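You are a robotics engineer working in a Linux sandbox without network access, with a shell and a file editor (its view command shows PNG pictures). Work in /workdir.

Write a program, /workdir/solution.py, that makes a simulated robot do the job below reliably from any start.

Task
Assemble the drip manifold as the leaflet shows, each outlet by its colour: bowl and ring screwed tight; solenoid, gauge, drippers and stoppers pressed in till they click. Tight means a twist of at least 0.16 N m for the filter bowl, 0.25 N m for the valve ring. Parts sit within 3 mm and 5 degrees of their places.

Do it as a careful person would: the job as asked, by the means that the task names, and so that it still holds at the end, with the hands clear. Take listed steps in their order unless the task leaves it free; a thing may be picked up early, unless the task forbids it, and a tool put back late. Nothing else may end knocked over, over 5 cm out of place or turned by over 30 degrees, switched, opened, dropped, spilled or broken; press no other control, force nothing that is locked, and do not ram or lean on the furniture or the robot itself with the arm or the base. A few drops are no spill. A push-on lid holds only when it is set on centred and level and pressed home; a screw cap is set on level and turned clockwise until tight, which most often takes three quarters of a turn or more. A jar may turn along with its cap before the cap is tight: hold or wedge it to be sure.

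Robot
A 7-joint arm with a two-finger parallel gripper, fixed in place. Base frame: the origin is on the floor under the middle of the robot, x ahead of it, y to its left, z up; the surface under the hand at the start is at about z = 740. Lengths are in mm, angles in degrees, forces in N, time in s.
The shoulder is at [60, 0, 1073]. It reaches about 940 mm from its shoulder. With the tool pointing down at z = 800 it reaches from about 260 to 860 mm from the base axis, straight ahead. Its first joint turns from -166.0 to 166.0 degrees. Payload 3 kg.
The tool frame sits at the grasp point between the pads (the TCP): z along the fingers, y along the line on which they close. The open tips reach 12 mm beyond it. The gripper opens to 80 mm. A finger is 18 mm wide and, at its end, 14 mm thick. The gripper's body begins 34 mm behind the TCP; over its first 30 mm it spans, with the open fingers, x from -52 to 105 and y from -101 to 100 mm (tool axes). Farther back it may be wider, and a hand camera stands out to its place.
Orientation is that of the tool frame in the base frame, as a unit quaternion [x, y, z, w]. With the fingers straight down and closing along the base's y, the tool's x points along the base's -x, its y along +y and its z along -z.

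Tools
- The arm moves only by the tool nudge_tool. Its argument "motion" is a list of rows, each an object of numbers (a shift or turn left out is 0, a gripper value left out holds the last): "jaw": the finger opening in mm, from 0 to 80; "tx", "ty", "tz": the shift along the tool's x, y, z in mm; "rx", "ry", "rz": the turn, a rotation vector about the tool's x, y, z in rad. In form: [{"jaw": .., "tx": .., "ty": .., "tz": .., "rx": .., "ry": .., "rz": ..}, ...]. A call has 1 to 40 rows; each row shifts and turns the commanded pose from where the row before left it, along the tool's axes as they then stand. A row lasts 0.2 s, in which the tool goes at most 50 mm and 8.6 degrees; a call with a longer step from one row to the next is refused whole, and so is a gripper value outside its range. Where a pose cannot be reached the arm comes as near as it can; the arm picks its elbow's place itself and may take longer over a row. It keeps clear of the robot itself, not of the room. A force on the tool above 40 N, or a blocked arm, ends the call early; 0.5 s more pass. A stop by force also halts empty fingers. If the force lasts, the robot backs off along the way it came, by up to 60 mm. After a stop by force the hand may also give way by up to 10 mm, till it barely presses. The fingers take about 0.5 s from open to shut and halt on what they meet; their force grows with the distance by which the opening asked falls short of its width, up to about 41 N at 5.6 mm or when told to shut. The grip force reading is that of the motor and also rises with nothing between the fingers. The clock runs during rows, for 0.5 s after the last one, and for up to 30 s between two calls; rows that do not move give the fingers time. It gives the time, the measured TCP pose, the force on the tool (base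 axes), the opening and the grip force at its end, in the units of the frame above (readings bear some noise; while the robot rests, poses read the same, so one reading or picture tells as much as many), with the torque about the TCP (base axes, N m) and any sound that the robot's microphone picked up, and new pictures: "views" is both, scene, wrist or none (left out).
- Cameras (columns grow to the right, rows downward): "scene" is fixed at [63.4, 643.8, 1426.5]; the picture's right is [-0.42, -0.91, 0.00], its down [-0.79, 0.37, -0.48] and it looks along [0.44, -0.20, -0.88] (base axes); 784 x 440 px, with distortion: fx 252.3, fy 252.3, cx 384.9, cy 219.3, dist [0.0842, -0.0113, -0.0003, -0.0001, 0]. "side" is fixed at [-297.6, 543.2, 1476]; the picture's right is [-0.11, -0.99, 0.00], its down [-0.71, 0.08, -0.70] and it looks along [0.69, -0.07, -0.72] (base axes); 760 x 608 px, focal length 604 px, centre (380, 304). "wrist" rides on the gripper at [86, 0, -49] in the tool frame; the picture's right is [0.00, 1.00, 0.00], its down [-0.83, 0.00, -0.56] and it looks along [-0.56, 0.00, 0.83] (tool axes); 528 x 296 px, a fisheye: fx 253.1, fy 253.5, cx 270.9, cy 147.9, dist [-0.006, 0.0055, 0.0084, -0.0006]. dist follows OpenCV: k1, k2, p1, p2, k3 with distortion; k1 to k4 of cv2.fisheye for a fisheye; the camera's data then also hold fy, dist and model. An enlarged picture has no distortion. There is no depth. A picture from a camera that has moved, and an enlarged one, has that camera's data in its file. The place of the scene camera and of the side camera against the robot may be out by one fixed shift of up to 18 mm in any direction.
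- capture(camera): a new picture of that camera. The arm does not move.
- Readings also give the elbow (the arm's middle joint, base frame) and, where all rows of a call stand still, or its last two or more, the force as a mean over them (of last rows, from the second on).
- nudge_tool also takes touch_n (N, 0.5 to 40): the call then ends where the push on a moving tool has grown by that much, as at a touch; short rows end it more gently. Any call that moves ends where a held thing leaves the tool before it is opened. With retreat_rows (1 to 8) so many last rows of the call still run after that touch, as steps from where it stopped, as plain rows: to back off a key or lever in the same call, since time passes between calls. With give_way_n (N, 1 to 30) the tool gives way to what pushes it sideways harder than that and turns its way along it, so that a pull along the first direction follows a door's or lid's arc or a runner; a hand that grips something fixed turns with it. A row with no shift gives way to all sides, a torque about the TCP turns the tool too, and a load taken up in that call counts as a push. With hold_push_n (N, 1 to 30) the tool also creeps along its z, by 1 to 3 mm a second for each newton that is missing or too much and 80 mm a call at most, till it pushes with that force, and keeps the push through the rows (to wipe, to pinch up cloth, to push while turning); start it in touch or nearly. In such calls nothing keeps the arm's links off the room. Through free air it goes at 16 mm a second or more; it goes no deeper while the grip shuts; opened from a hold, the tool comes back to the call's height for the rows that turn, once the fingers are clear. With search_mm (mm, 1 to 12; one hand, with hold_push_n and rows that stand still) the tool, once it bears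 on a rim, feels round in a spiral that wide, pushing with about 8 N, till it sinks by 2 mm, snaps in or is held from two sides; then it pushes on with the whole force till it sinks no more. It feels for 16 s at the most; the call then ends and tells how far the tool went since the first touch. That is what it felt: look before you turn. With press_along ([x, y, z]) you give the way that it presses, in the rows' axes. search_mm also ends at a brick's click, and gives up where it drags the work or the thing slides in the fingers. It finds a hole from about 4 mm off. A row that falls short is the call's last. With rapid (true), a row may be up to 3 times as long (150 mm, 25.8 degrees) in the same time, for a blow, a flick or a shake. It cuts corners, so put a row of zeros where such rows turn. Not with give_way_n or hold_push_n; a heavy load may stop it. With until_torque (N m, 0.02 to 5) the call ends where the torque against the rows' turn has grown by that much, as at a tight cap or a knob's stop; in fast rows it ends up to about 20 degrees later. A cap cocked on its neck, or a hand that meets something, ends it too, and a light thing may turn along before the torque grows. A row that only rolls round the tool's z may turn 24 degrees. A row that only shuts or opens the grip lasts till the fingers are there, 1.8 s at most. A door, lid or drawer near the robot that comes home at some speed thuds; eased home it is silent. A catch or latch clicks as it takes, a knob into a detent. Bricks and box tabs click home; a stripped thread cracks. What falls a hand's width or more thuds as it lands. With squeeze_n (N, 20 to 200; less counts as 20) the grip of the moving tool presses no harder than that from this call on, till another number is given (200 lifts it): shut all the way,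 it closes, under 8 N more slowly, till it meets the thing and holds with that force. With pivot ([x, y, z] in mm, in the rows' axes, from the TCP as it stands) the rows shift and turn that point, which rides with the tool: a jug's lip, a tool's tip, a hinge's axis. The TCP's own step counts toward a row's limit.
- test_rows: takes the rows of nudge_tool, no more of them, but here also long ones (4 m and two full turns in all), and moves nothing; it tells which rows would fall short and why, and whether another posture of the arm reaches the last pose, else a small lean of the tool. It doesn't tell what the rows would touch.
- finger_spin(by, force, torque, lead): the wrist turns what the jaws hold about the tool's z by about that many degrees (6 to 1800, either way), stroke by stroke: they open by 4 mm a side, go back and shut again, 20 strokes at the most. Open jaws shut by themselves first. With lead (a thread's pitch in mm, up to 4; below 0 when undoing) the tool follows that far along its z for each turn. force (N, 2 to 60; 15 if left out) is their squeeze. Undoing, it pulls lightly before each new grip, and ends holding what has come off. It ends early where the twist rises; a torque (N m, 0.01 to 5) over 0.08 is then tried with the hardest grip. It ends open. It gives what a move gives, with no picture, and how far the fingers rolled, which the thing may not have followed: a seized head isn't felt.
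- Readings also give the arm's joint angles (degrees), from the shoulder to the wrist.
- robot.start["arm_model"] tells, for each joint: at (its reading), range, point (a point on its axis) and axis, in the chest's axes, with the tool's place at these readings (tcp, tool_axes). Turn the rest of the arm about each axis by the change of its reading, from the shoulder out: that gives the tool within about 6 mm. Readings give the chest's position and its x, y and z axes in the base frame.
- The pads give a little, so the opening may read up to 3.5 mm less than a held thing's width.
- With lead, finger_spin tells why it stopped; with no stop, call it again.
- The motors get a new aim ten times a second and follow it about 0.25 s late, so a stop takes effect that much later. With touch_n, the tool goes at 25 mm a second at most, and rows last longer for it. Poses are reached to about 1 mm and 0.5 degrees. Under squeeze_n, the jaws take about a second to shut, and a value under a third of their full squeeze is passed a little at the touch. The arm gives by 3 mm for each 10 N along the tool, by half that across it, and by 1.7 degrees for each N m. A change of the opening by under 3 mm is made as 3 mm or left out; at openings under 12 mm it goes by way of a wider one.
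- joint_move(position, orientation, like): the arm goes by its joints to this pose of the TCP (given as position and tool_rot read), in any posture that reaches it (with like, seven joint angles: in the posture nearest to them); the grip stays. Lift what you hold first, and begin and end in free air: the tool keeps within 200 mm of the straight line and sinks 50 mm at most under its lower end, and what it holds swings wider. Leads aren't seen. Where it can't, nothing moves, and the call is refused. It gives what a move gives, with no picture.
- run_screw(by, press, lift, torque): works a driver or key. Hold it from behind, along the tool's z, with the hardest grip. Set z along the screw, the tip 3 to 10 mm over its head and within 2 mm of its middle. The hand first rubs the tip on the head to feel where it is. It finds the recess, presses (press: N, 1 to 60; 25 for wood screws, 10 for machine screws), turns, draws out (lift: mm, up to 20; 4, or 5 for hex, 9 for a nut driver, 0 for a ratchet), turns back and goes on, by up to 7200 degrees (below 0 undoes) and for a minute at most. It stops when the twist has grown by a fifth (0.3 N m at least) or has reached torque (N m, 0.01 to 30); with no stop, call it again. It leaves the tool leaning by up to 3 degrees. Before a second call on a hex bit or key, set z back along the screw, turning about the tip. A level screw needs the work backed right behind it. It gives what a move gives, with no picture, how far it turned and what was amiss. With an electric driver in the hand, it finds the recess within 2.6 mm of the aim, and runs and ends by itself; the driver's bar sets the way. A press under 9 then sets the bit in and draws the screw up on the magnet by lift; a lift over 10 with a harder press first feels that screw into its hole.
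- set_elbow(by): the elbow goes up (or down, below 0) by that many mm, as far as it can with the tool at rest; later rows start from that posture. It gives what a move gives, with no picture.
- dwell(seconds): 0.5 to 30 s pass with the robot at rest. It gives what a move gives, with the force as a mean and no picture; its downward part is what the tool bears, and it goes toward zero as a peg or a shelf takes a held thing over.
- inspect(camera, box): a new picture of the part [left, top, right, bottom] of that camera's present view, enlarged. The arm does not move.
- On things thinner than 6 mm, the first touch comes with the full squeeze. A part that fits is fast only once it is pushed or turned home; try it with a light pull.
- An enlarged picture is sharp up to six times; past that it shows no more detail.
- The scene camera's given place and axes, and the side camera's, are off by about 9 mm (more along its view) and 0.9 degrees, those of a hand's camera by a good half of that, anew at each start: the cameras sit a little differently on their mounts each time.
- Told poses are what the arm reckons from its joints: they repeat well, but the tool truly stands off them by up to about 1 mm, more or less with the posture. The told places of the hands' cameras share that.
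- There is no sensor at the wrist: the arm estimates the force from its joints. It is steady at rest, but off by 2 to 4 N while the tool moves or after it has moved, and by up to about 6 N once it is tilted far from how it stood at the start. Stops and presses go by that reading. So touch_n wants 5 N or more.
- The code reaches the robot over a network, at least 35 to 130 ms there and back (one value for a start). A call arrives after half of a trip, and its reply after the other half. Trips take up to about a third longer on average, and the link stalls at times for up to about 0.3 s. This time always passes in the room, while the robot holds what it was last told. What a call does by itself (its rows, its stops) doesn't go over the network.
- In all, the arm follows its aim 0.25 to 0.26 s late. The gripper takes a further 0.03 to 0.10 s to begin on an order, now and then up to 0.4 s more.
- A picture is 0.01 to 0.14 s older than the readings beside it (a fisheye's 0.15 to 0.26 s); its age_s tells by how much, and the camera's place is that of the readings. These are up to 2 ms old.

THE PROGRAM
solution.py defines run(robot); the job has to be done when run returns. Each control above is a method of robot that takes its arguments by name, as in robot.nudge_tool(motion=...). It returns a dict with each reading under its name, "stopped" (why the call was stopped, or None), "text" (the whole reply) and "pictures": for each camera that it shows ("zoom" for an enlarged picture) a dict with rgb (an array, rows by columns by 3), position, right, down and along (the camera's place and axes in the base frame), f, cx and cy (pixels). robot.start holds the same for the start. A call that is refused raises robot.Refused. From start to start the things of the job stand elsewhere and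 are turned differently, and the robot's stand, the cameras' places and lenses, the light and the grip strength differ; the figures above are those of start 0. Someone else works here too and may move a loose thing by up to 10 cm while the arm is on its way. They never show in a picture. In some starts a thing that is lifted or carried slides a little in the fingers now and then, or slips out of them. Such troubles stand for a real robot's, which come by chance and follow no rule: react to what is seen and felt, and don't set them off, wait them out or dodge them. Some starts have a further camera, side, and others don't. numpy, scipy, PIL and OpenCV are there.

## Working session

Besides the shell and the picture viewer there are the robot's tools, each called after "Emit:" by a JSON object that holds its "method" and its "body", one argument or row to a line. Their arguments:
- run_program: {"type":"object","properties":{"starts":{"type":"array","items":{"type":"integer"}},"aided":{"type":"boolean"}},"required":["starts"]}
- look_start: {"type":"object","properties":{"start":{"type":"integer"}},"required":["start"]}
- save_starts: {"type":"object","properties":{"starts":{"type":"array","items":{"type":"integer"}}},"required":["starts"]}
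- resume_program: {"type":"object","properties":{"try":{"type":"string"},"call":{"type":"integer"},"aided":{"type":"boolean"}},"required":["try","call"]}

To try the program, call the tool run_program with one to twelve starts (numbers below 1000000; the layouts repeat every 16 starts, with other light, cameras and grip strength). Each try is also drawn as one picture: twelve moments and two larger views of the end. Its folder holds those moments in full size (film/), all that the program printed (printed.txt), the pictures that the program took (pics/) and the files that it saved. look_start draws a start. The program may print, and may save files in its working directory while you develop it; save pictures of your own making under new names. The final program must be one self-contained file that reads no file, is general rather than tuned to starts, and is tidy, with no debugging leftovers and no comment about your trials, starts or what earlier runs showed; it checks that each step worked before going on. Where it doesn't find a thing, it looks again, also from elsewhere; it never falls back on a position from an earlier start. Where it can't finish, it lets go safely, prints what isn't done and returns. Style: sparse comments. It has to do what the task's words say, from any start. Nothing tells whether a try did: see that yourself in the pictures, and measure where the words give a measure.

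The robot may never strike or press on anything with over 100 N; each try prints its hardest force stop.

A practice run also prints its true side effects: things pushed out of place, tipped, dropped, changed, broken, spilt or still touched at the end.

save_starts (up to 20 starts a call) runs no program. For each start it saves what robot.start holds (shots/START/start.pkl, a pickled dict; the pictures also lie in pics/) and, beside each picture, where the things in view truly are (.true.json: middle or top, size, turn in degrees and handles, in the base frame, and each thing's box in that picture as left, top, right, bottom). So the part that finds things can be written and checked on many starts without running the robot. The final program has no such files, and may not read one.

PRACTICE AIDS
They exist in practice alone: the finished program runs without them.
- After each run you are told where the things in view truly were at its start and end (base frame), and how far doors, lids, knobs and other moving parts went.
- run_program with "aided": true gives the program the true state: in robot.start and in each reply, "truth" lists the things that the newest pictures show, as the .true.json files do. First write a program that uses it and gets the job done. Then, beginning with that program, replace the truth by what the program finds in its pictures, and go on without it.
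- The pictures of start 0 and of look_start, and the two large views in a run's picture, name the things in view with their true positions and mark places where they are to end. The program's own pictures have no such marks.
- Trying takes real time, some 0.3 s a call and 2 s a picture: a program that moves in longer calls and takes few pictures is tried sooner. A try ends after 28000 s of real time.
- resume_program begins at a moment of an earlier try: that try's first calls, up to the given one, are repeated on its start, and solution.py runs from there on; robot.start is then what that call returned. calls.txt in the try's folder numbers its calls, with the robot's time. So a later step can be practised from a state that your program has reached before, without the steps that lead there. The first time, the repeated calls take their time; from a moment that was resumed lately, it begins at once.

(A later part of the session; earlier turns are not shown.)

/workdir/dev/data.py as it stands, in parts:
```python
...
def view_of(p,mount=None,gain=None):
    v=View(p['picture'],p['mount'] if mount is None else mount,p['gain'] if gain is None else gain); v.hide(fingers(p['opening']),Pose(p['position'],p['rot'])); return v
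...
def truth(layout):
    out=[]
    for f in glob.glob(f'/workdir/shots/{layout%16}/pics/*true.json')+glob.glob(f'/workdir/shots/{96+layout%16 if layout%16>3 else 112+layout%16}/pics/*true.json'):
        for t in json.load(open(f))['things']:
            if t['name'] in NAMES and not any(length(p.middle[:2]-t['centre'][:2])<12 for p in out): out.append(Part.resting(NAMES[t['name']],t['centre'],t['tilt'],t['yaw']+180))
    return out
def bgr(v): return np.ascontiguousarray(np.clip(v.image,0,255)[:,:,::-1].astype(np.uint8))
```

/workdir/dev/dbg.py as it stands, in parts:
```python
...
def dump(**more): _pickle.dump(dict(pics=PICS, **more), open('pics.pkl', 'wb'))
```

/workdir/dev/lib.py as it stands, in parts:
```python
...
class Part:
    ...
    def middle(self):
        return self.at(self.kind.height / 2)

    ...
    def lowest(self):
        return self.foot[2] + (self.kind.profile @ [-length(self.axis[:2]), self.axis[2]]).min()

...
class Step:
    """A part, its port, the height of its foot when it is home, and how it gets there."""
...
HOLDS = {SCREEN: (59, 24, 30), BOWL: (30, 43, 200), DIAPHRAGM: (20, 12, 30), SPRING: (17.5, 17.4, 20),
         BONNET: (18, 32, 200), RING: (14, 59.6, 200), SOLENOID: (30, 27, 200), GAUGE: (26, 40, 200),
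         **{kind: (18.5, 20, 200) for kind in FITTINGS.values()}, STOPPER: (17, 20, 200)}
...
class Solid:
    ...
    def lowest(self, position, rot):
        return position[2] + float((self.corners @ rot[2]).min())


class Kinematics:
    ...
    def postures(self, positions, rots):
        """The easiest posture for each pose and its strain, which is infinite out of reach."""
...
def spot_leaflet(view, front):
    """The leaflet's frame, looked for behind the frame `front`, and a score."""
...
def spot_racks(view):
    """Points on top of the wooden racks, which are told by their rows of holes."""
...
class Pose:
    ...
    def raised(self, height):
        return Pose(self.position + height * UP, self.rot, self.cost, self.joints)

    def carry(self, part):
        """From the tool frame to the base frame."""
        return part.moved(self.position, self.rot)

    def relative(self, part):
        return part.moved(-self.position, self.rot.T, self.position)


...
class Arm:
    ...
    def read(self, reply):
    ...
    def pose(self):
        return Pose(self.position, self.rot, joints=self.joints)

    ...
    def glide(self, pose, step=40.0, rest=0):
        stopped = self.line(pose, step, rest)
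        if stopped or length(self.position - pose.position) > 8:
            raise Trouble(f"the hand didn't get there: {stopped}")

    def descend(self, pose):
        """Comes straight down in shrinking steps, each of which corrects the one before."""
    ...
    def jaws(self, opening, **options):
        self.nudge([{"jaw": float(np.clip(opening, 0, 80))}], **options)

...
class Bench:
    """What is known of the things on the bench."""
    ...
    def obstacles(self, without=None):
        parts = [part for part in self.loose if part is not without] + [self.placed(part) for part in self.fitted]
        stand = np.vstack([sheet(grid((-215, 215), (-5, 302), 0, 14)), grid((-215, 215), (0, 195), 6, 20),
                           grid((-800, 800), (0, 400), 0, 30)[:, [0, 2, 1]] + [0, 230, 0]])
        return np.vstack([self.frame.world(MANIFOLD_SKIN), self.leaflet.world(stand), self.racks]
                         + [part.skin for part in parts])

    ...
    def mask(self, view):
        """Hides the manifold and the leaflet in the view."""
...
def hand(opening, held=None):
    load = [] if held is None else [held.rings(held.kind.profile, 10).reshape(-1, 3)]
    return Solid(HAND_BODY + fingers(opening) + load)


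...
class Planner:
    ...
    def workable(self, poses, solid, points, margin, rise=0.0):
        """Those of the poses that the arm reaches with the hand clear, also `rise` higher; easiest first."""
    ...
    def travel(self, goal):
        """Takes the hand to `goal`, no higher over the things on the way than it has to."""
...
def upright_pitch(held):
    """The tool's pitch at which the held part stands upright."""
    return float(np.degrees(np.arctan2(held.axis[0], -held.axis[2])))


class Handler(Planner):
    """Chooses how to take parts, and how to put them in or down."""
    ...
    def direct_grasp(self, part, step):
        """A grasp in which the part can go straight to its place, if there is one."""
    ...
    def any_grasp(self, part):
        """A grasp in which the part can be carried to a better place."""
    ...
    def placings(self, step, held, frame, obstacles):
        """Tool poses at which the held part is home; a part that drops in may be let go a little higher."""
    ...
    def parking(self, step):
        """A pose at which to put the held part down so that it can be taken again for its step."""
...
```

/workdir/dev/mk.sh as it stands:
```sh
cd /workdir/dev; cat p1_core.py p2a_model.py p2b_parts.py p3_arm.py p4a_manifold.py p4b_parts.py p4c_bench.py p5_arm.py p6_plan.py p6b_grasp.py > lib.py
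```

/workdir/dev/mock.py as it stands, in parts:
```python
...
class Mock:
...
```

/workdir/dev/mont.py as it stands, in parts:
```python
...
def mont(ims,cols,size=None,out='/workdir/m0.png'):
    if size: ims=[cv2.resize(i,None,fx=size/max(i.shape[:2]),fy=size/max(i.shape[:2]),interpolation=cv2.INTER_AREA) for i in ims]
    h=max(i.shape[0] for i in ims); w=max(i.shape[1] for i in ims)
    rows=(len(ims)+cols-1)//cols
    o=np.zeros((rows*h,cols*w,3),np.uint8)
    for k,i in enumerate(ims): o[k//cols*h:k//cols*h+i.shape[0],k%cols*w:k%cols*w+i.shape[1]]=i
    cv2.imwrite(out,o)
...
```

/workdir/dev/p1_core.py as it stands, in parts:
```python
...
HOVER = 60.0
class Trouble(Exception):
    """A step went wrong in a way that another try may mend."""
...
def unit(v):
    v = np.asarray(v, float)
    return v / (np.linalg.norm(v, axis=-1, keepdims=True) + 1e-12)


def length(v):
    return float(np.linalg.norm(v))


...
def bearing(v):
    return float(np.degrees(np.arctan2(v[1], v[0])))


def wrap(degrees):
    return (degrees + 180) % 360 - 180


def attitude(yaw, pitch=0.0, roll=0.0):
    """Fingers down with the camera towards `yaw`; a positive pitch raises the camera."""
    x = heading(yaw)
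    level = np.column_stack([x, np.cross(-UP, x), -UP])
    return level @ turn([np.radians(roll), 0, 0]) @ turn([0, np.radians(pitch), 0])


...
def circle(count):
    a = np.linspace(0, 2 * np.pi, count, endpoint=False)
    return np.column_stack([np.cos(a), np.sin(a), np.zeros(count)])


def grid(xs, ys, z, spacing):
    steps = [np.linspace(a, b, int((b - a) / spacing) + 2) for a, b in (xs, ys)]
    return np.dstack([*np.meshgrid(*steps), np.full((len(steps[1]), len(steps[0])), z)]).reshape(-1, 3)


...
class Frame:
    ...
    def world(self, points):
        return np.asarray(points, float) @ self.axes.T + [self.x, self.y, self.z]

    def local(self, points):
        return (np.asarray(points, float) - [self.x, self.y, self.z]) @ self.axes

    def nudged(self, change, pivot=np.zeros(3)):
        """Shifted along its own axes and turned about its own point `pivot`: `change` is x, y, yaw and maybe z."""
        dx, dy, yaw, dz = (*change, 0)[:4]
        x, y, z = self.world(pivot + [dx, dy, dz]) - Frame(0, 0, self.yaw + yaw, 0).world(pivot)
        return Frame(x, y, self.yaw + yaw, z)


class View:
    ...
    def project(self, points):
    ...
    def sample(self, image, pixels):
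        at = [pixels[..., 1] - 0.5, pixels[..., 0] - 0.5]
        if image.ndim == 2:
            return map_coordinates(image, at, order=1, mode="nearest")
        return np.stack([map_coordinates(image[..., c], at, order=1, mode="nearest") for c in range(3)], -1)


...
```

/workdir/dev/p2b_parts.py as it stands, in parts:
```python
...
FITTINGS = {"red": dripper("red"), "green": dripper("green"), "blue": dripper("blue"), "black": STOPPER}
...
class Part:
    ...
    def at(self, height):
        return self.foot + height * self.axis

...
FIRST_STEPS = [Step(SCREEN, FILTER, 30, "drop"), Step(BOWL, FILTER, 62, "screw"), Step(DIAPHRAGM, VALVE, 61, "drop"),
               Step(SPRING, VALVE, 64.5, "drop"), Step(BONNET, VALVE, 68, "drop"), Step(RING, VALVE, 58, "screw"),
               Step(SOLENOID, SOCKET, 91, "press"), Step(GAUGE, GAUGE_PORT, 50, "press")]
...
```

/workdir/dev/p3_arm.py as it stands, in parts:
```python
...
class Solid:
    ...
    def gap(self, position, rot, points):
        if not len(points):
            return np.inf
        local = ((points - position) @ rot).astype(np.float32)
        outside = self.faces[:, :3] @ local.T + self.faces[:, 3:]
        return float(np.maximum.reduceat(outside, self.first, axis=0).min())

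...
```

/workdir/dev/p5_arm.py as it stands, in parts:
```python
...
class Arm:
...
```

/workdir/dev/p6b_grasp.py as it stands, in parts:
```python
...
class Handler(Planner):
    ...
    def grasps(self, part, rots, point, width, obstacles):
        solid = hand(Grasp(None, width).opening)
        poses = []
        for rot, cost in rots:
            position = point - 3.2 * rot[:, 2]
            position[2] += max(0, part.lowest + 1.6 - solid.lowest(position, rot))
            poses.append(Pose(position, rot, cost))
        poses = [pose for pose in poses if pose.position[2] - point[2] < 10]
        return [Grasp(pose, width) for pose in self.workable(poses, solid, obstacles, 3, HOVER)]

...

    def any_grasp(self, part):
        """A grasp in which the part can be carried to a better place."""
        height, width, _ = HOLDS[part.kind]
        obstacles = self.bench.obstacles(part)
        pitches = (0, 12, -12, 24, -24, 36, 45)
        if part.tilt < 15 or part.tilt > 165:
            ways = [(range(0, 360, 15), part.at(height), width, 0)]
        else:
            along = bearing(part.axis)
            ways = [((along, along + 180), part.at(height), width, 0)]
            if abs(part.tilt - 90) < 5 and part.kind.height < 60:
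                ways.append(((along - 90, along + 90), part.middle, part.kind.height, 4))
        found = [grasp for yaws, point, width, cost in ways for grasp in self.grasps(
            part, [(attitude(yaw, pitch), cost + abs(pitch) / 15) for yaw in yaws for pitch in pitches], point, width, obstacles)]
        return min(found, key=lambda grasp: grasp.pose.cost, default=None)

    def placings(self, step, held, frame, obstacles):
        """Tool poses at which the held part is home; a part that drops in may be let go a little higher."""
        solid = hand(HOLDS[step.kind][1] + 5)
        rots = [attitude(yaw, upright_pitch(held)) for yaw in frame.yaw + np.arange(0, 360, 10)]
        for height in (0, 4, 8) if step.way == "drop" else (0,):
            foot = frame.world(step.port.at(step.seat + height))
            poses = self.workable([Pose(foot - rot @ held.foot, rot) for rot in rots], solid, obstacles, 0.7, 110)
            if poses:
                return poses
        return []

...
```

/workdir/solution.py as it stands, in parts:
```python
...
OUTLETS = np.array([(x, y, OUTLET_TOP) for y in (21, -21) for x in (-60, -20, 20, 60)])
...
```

```bash
cd /workdir/dev && cat > t9.py <<'E'
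from mock import *
out={}
for d in sorted(glob.glob('../runs/015_*')):
    if not os.path.exists(d+'/pics.pkl'): continue
    fr,m=pickle.load(open('cal_%s.pkl'%d[-2:],'rb')); P=pickle.load(open(d+'/pics.pkl','rb'))['pics']
    v=view_of(P[3],m); g=np.median(v.sample(v.image,v.project(fr.world(grid((-70,70),(-5,5),55,5)))),0); gain=g.mean()/g
    V=[view_of(p,m,gain) for p in P]; b=Bench(); b.frame=fr; b.leaflet=spot_leaflet(V[1],fr.nudged([-130,210,0]))[0]
    for v in V[7:]:
        b.mask(v); b.racks=np.vstack([b.racks,spot_racks(v)])
    out[int(d[-2:])%16]=(fr,b.leaflet,b.racks)
pickle.dump(out,open('benches.pkl','wb')); print(list(out))
E
python t9.py; cat > t10.py <<'E'
from mock import *
import sys
B=pickle.load(open('benches.pkl','rb'))
PLAN='green red blue black red blue black green'.split()
STEPS=FIRST_STEPS+[Step(FITTINGS[c],o,55,'press') for c,o in zip(PLAN,OUTLETS)]
for L in map(int,sys.argv[1:]):
    r=Mock(L); a=Arm(r); b=Bench(); b.frame,b.leaflet,b.racks=B[L]; b.loose=truth(L); b.trodden=[p.middle for p in b.loose]; h=Handler(a,b); t=time.time(); out=[]
    def pick(p,g):
        a.jaws(g.opening); h.travel(g.pose.raised(HOVER)); a.descend(g.pose); a.jaws(g.width); a.held=a.pose.relative(p); b.loose.remove(p); a.glide(a.pose.raised(HOVER))
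    for st in STEPS:
        try:
            note=st.kind.name[-9:]
            for i in range(3):
                ps=[p for p in b.loose if p.kind is st.kind]
                gs=[(p,h.direct_grasp(p,st)) for p in ps]; gs=[x for x in gs if x[1]]
                if gs: p,g=gs[0]; note+=' g%.0f'%g.pose.cost; pick(p,g); break
                p=ps[0]; g=h.any_grasp(p)
                if not g: raise Trouble('no grasp %s'%p.middle)
                pick(p,g); k=h.parking(st); h.travel(k.raised(HOVER)); a.descend(k); q=a.pose.carry(a.held); b.loose.append(q); a.held=None; a.jaws(g.opening); a.glide(a.pose.raised(HOVER))
                note+=' P%.0f(%.0f)'%(g.pose.cost,length(q.middle-p.middle))
            else: raise Trouble('no direct')
            g=h.placings(st,a.held,b.frame,b.obstacles())[0]; note+=' y%.0f/%.0f c%.0f'%(wrap(bearing(g.rot[:,0])-b.frame.yaw),upright_pitch(a.held),g.cost)
            h.travel(g.raised(100)); a.descend(g); a.held=None; a.glide(g.raised(60))
        except Trouble as e:
            note+=' FAIL '+str(e); a.held=None
            if p in b.loose: b.loose.remove(p)
        b.fitted.append(st.home); out.append(note)
    print(L,'%.0fs'%(time.time()-t),' | '.join(out),flush=True)
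E
export OMP_NUM_THREADS=1 OPENBLAS_NUM_THREADS=1; (python t10.py 0 1 2 > o1.txt 2>&1 & python t10.py 4 5 8 > o2.txt 2>&1; wait); cat o1.txt o2.txt
```

```text
[0, 1, 2, 4, 5, 8, 11, 12, 14]
0 30s er screen g2 y-70/0 c0 | lter bowl g0 y-70/0 c0 | diaphragm g0 y0/-12 c2 | spring g0 y50/0 c1 | bonnet g0 y50/0 c0 | alve ring g0 y50/0 c1 | solenoid P0(356) g2 y50/-45 c1 | gauge g0 y-140/0 c1 | n dripper P1(255) g1 y40/-45 c2 | d dripper g1 y40/-45 c2 | e dripper g1 y40/-45 c2 | k stopper g2 y40/-45 c2 | d dripper g3 y-50/-50 c3 | e dripper P2(382) g2 y-30/-45 c2 | k stopper g0 y40/0 c1 | n dripper P3(157) g3 y10/-45 c2
1 25s er screen g0 y-70/0 c0 | lter bowl g0 y-60/0 c0 | diaphragm g0 y-70/0 c1 | spring g0 y-80/0 c1 | bonnet g1 y-120/-12 c1 | alve ring g0 y-130/0 c1 | solenoid g6 y80/-50 c1 | gauge g2 y-140/0 c1 | n dripper P1(368) g1 y40/-45 c2 | d dripper g3 y40/-45 c2 | e dripper g1 y40/-50 c2 | k stopper g1 y-140/0 c1 | d dripper g1 y-20/-45 c2 | e dripper P2(182) g2 y-30/-45 c2 | k stopper g2 y40/-12 c1 | n dripper P1(68) g1 y10/-45 c2
2 23s er screen g0 y-70/0 c0 | lter bowl g0 y-130/0 c0 | diaphragm g0 y-80/0 c1 | spring g0 y-80/0 c1 | bonnet g0 y-110/0 c0 | alve ring g0 y-130/0 c1 | solenoid P0(485) g1 y50/-45 c1 | gauge g0 y-140/0 c1 | n dripper g7 y20/-50 c2 | d dripper g2 y20/-45 c2 | e dripper P3(438) g2 y10/-45 c2 | k stopper g0 y40/0 c1 | d dripper FAIL no grasp [873. 334. 750.] | e dripper P1(222) g1 y-30/-45 c2 | k stopper g1 y-40/0 c1 | n dripper P1(275) g1 y10/-45 c2
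4 24s er screen g2 y30/15 c1 | lter bowl g1 y-80/0 c0 | diaphragm g0 y-80/0 c1 | spring g0 y-80/0 c1 | bonnet g0 y-80/0 c0 | alve ring g0 y-50/0 c1 | solenoid P2(353) g2 y70/-45 c1 | gauge g0 y-140/0 c1 | n dripper g1 y40/-45 c2 | d dripper g1 y40/-45 c2 | e dripper g5 y10/-50 c2 | k stopper g1 y-40/0 c1 | d dripper FAIL no grasp [541. 163. 750.] | e dripper P2(159) g2 y-30/-45 c2 | k stopper g0 y-40/0 c1 | n dripper FAIL no grasp [825. 315. 750.]
5 24s er screen g0 y-60/0 c0 | lter bowl g0 y-50/0 c0 | diaphragm g0 y-70/0 c1 | spring g0 y-80/0 c1 | bonnet g0 y-10/0 c1 | alve ring g4 y30/0 c1 | solenoid g3 y50/-50 c1 | gauge g3 y0/-12 c1 | n dripper g4 y40/-50 c2 | d dripper g1 y40/-45 c2 | e dripper g2 y40/-45 c2 | k stopper g1 y-140/0 c1 | d dripper P5(344) g1 y-20/-45 c2 | e dripper g2 y-30/-50 c2 | k stopper g2 y-40/0 c1 | n dripper g2 y10/-45 c2
   row short
   row short
   row short
   row short
8 29s er screen g1 y10/30 c1 | lter bowl P2(282) g0 y-80/0 c0 | diaphragm g0 y-80/0 c1 | spring g0 y-110/0 c1 | bonnet g0 y-110/0 c0 | alve ring g0 y-50/0 c1 | solenoid P6(283) g1 y30/-45 c1 | gauge g0 y-140/0 c1 | n dripper g6 y20/-50 c2 | d dripper P1(70) g1 y20/-45 c2 | e dripper P0(64) g1 y10/-45 c2 | k stopper g1 y-140/-12 c1 | d dripper P1(348) g1 y-20/-45 c2 | e dripper FAIL no grasp [643. 472. 750.] | k stopper g0 y-40/0 c1 | n dripper P0(361) g1 y10/-45 c2
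```

```bash
cd /workdir/dev && cat > t11.py <<'E'
from mock import *
B=pickle.load(open('benches.pkl','rb'))
for L,xy in [(2,(873,334)),(4,(541,163)),(4,(825,315)),(8,(643,472))]:
    r=Mock(L); a=Arm(r); b=Bench(); b.frame,b.leaflet,b.racks=B[L]; b.loose=truth(L); h=Handler(a,b)
    p=min(b.loose,key=lambda p:length(p.middle[:2]-xy)); ob=b.obstacles(p); out=p.middle-a.kinematics.shoulder
    print(L,b.frame.local(p.middle),'r%.0f az%.0f axis%.0f'%(length(out[:2]),bearing(out),bearing(p.axis)),'nearest',b.frame.local(ob[np.linalg.norm(ob-p.middle,axis=1).argmin()]), b.frame.local(b.leaflet.world([0,0,0])))
    for dy,w,pt in [(0,20,p.at(18.5)),(180,20,p.at(18.5)),(90,36,p.middle),(-90,36,p.middle)]:
        s=hand(w+13); o=[]
        for pitch in (-24,-12,0,12,24,36,45):
            R=attitude(bearing(p.axis)+dy,pitch); q=pt-3.2*R[:,2]; q[2]+=max(0,741.6-s.lowest(q,R))
            o.append('%d: up%.0f g%.0f c%.0f'%(pitch,q[2]-pt[2],s.gap(q,R,ob),a.kinematics.postures(q[None],R[None])[1][0]))
        print('  ',dy,' | '.join(o))
E
python t11.py
```

```text
2 [270.17 204.79  10.  ] r879 az22 axis-162 nearest [261.21 160.98  10.  ] [ -6.  214.5   0. ]
   0 -24: up5 g-15 cinf | -12: up5 g-20 cinf | 0: up4 g-25 cinf | 12: up5 g-21 cinf | 24: up5 g-13 cinf | 36: up5 g2 cinf | 45: up5 g-15 cinf
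   180 -24: up5 g-13 cinf | -12: up5 g-21 cinf | 0: up4 g-25 cinf | 12: up5 g-20 cinf | 24: up5 g-15 cinf | 36: up5 g-10 c2 | 45: up5 g-7 c2
   90 -24: up5 g4 cinf | -12: up5 g4 cinf | 0: up4 g4 cinf | 12: up5 g-3 cinf | 24: up5 g-18 cinf | 36: up5 g-29 cinf | 45: up5 g-39 cinf
   -90 -24: up5 g-18 cinf | -12: up5 g-4 cinf | 0: up4 g-6 cinf | 12: up5 g-7 cinf | 24: up5 g3 cinf | 36: up5 g4 cinf | 45: up5 g1 cinf
4 [ 107.78 -102.65   10.1 ] r508 az19 axis80 nearest [139.44 -99.13  18.1 ] [-74. 204.   0.]
   0 -24: up5 g-6 c2 | -12: up5 g-10 c1 | 0: up4 g-3 c1 | 12: up5 g2 c0 | 24: up5 g1 c0 | 36: up5 g-1 c1 | 45: up5 g-2 c1
   180 -24: up5 g1 c0 | -12: up5 g2 c0 | 0: up4 g2 c0 | 12: up5 g2 c0 | 24: up5 g-5 c0 | 36: up5 g-10 c0 | 45: up5 g-9 c0
   90 -24: up5 g-8 c1 | -12: up5 g-11 c0 | 0: up4 g-16 c0 | 12: up5 g-17 c0 | 24: up5 g-14 c0 | 36: up5 g-13 c0 | 45: up5 g-13 c0
   -90 -24: up5 g-14 c0 | -12: up5 g-17 c0 | 0: up4 g-16 c0 | 12: up5 g-11 c0 | 24: up5 g-8 c1 | 36: up5 g-7 c1 | 45: up5 g-7 c2
4 [200.5  205.84  10.1 ] r827 az22 axis19 nearest [141.79 210.34   6.  ] [-74. 204.   0.]
   0 -24: up5 g-13 cinf | -12: up5 g-21 cinf | 0: up4 g-24 cinf | 12: up5 g-20 c1 | 24: up5 g-15 c0 | 36: up5 g-11 c0 | 45: up5 g-7 c1
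   180 -24: up5 g-15 c0 | -12: up5 g-20 c1 | 0: up4 g-24 cinf | 12: up5 g-21 cinf | 24: up5 g-13 cinf | 36: up5 g6 cinf | 45: up5 g-12 cinf
   90 -24: up5 g-17 cinf | -12: up5 g-3 cinf | 0: up4 g-6 cinf | 12: up5 g-7 cinf | 24: up5 g3 cinf | 36: up5 g11 cinf | 45: up5 g6 cinf
   -90 -24: up5 g17 cinf | -12: up5 g16 cinf | 0: up4 g8 cinf | 12: up5 g-4 cinf | 24: up5 g-17 cinf | 36: up5 g-29 cinf | 45: up5 g-40 cinf
8 [11.33 88.82 10.11] r750 az39 axis5 nearest [11.57 55.   15.  ] [-130.  210.    0.]
   0 -24: up5 g-3 cinf | -12: up5 g-6 c1 | 0: up4 g-10 c0 | 12: up5 g-19 c0 | 24: up5 g-22 c0 | 36: up5 g-25 c0 | 45: up5 g-27 c1
   180 -24: up5 g-22 c0 | -12: up5 g-19 c0 | 0: up4 g-10 c0 | 12: up5 g-6 c1 | 24: up5 g-3 cinf | 36: up5 g3 cinf | 45: up5 g5 cinf
   90 -24: up5 g-13 cinf | -12: up5 g-14 cinf | 0: up4 g-14 c2 | 12: up5 g-19 c1 | 24: up5 g-22 c0 | 36: up5 g-23 c0 | 45: up5 g-27 c0
   -90 -24: up5 g-22 c0 | -12: up5 g-19 c0 | 0: up4 g-14 c0 | 12: up5 g-14 c0 | 24: up5 g-13 cinf | 36: up5 g-12 cinf | 45: up5 g-10 cinf
```

```bash
cd /workdir/dev && python - <<'E'
s=open('p6b_grasp.py').read()
a=s.index('    def any_grasp'); b=s.index('    def placings')
s=s[:a]+'''    def any_grasp(self, part):
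        """A grasp in which the part can be carried to a better place; a lying one swivels into line with the pads."""
        height, width, _ = HOLDS[part.kind]
        obstacles = self.bench.obstacles(part)
        along = bearing(part.axis)
        if part.tilt < 15 or part.tilt > 165:
            ways = [(range(0, 360, 15), (0,), part.at(height), width, 0)]
        else:
            ways = [((along, along + 180), (0, 9, -9, 18, -18, 27, -27), part.at(height), width, 0)]
            if abs(part.tilt - 90) < 5 and part.kind.height < 60:
                ways.append(((along - 90, along + 90), (0,), part.middle, part.kind.height, 4))
        found = []
        for yaws, skews, point, span, cost in ways:
            rots = [(attitude(yaw + skew, pitch, roll), cost + abs(pitch) / 15 + abs(skew) / 6 + abs(roll) / 3)
                    for yaw in yaws for skew in skews for pitch in (0, 10, -10, 20, -20, 28, -28, 37, 46)
                    for roll in ((0, 9, -9) if len(skews) > 1 else (0,))]
            found += self.grasps(part, rots, point, span, obstacles)
        return min(found, key=lambda grasp: grasp.pose.cost, default=None)

'''+s[b:]
s=s.replace("self.workable(poses, solid, obstacles, 3, HOVER)","self.workable(poses, solid, obstacles, 2, HOVER)")
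open('p6b_grasp.py','w').write(s)
s=open('t10.py').read()
s=s.replace("a.held=a.pose.relative(p);","hh=a.pose.relative(p); c=hh.at(HOLDS[p.kind][0]); ax=hh.axis if g.width>HOLDS[p.kind][1] else unit(hh.axis*[1,0,1]); a.held=Part(p.kind,c*[1,0,1]-HOLDS[p.kind][0]*ax,ax);")
s=s.replace("print(L,'%.0fs'%(time.time()-t),' | '.join(out),flush=True)","print(L,'%.0fs'%(time.time()-t),' | '.join(o for o in out if 'FAIL' in o or re.search(r'[Pgc]([5-9]|1\\d)',o)),flush=True)").replace("import sys","import sys,re")
open('t10.py','w').write(s)
E
sh mk.sh; export OMP_NUM_THREADS=1 OPENBLAS_NUM_THREADS=1; (python t10.py 0 1 2 11 > o1.txt 2>&1 & python t10.py 4 5 8 12 14 > o2.txt 2>&1; wait); cat o1.txt o2.txt
```

```text
0 50s 
1 48s solenoid g6 y80/-50 c1
2 46s n dripper g7 y20/-50 c2 | d dripper P10(482) g1 y-20/-45 c2
11 42s solenoid P6(304) g1 y60/-45 c1 | n dripper FAIL no grasp [ 442. -239.  750.]
4 38s n dripper P7(399) g1 y10/-45 c2
5 34s d dripper P5(344) g1 y-20/-45 c2
   row short
   row short
   row short
   row short
8 56s n dripper g6 y20/-50 c2 | e dripper P5(254) g1 y-30/-45 c2
12 38s solenoid P8(243) g2 y60/-45 c1
14 46s solenoid P5(576) g1 y60/-45 c1
```

```bash
cd /workdir/dev && sed -i 's/for L,xy in .*/for L,xy in [(11,(442,-239))]:/' t11.py && python t11.py && python - <<'E'
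from mock import *
B=pickle.load(open('benches.pkl','rb')); fr,lf,rk=B[11]
print([(p.kind.name[:5],fr.local(p.middle)[:2].round().tolist()) for p in truth(11) if p.kind in FITTINGS.values()]); l=fr.local(rk); print(l.min(0),l.max(0))
E
```

```text
11 [ 128.5  -107.99   10.03] r451 az-32 axis-87 nearest [ 138.46 -107.07   18.03] [-18.   143.33   0.  ]
   0 -24: up5 g-1 c0 | -12: up5 g-1 c0 | 0: up4 g-1 c0 | 12: up5 g0 c0 | 24: up5 g-1 c1 | 36: up5 g-13 c1 | 45: up5 g-22 c1
   180 -24: up5 g-1 c1 | -12: up5 g0 c1 | 0: up4 g-1 c0 | 12: up5 g-1 c0 | 24: up5 g-1 c0 | 36: up5 g-1 c0 | 45: up5 g-6 c0
   90 -24: up5 g-4 c1 | -12: up5 g-3 c1 | 0: up4 g-2 c1 | 12: up5 g-3 c1 | 24: up5 g-4 c1 | 36: up5 g-4 c1 | 45: up5 g-4 c1
   -90 -24: up5 g-4 c1 | -12: up5 g-3 c1 | 0: up4 g-2 c0 | 12: up5 g-3 c0 | 24: up5 g-4 c0 | 36: up5 g-4 c0 | 45: up5 g-11 c0
[('red d', [420.0, -11.0]), ('blue ', [213.0, -181.0]), ('black', [149.0, -4.0]), ('green', [62.0, -205.0]), ('green', [129.0, -108.0]), ('red d', [-42.0, -143.0]), ('blue ', [139.0, -200.0]), ('black', [2.0, -210.0])]
[ 138.32 -137.98   18.03] [311.01  95.78  18.03]
```

```bash
cd /workdir/dev && python - <<'E'
from mock import *
B=pickle.load(open('benches.pkl','rb')); fr,lf,rk=B[11]; print(fr)
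_,m=pickle.load(open('cal_43.pkl','rb')); P=pickle.load(open('../runs/015_start43/pics.pkl','rb'))['pics']
ims=[]
for i in (7,8):
    v=view_of(P[i],m); u=v.project(fr.world([128,-108,10])).astype(int); im=cv2.resize(bgr(v),None,fx=4,fy=4,interpolation=cv2.INTER_CUBIC)
    for w in v.project(rk)*4: cv2.circle(im,tuple(map(int,w)),1,(255,0,0))
    u=np.clip(u*4,200,[im.shape[1]-200,im.shape[0]-200]); ims.append(im[u[1]-200:u[1]+200,u[0]-200:u[0]+200])
mont(ims,2)
for f in glob.glob('/workdir/shots/11/pics/*true.json')+glob.glob('/workdir/shots/107/pics/*true.json'):
    print([ (t['centre'],t['yaw'],t['tilt']) for t in json.load(open(f))['things'] if t['name']=='green dripper'])
E
```

```text
Frame(x=np.float64(550.0346916196195), y=np.float64(-110.53691571640273), yaw=np.float64(269.97822854934356), z=np.float64(739.9682097875576))
[([345.0, -172.0, 750.0], -136.0, 90), ([442.0, -239.0, 750.0], 93.0, 90)]
[([345.0, -172.0, 750.0], -136.0, 90), ([442.0, -239.0, 750.0], 93.0, 90)]
[([345.0, -172.0, 750.0], -136.0, 90), ([442.0, -239.0, 750.0], 93.0, 90)]
[([345.0, -172.0, 750.0], -136.0, 90), ([442.0, -239.0, 750.0], 93.0, 90)]
[([345.0, -172.0, 750.0], -136.0, 90), ([442.0, -239.0, 750.0], 93.0, 90)]
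[([345.0, -172.0, 750.0], -136.0, 90), ([442.0, -239.0, 750.0], 93.0, 90)]
```

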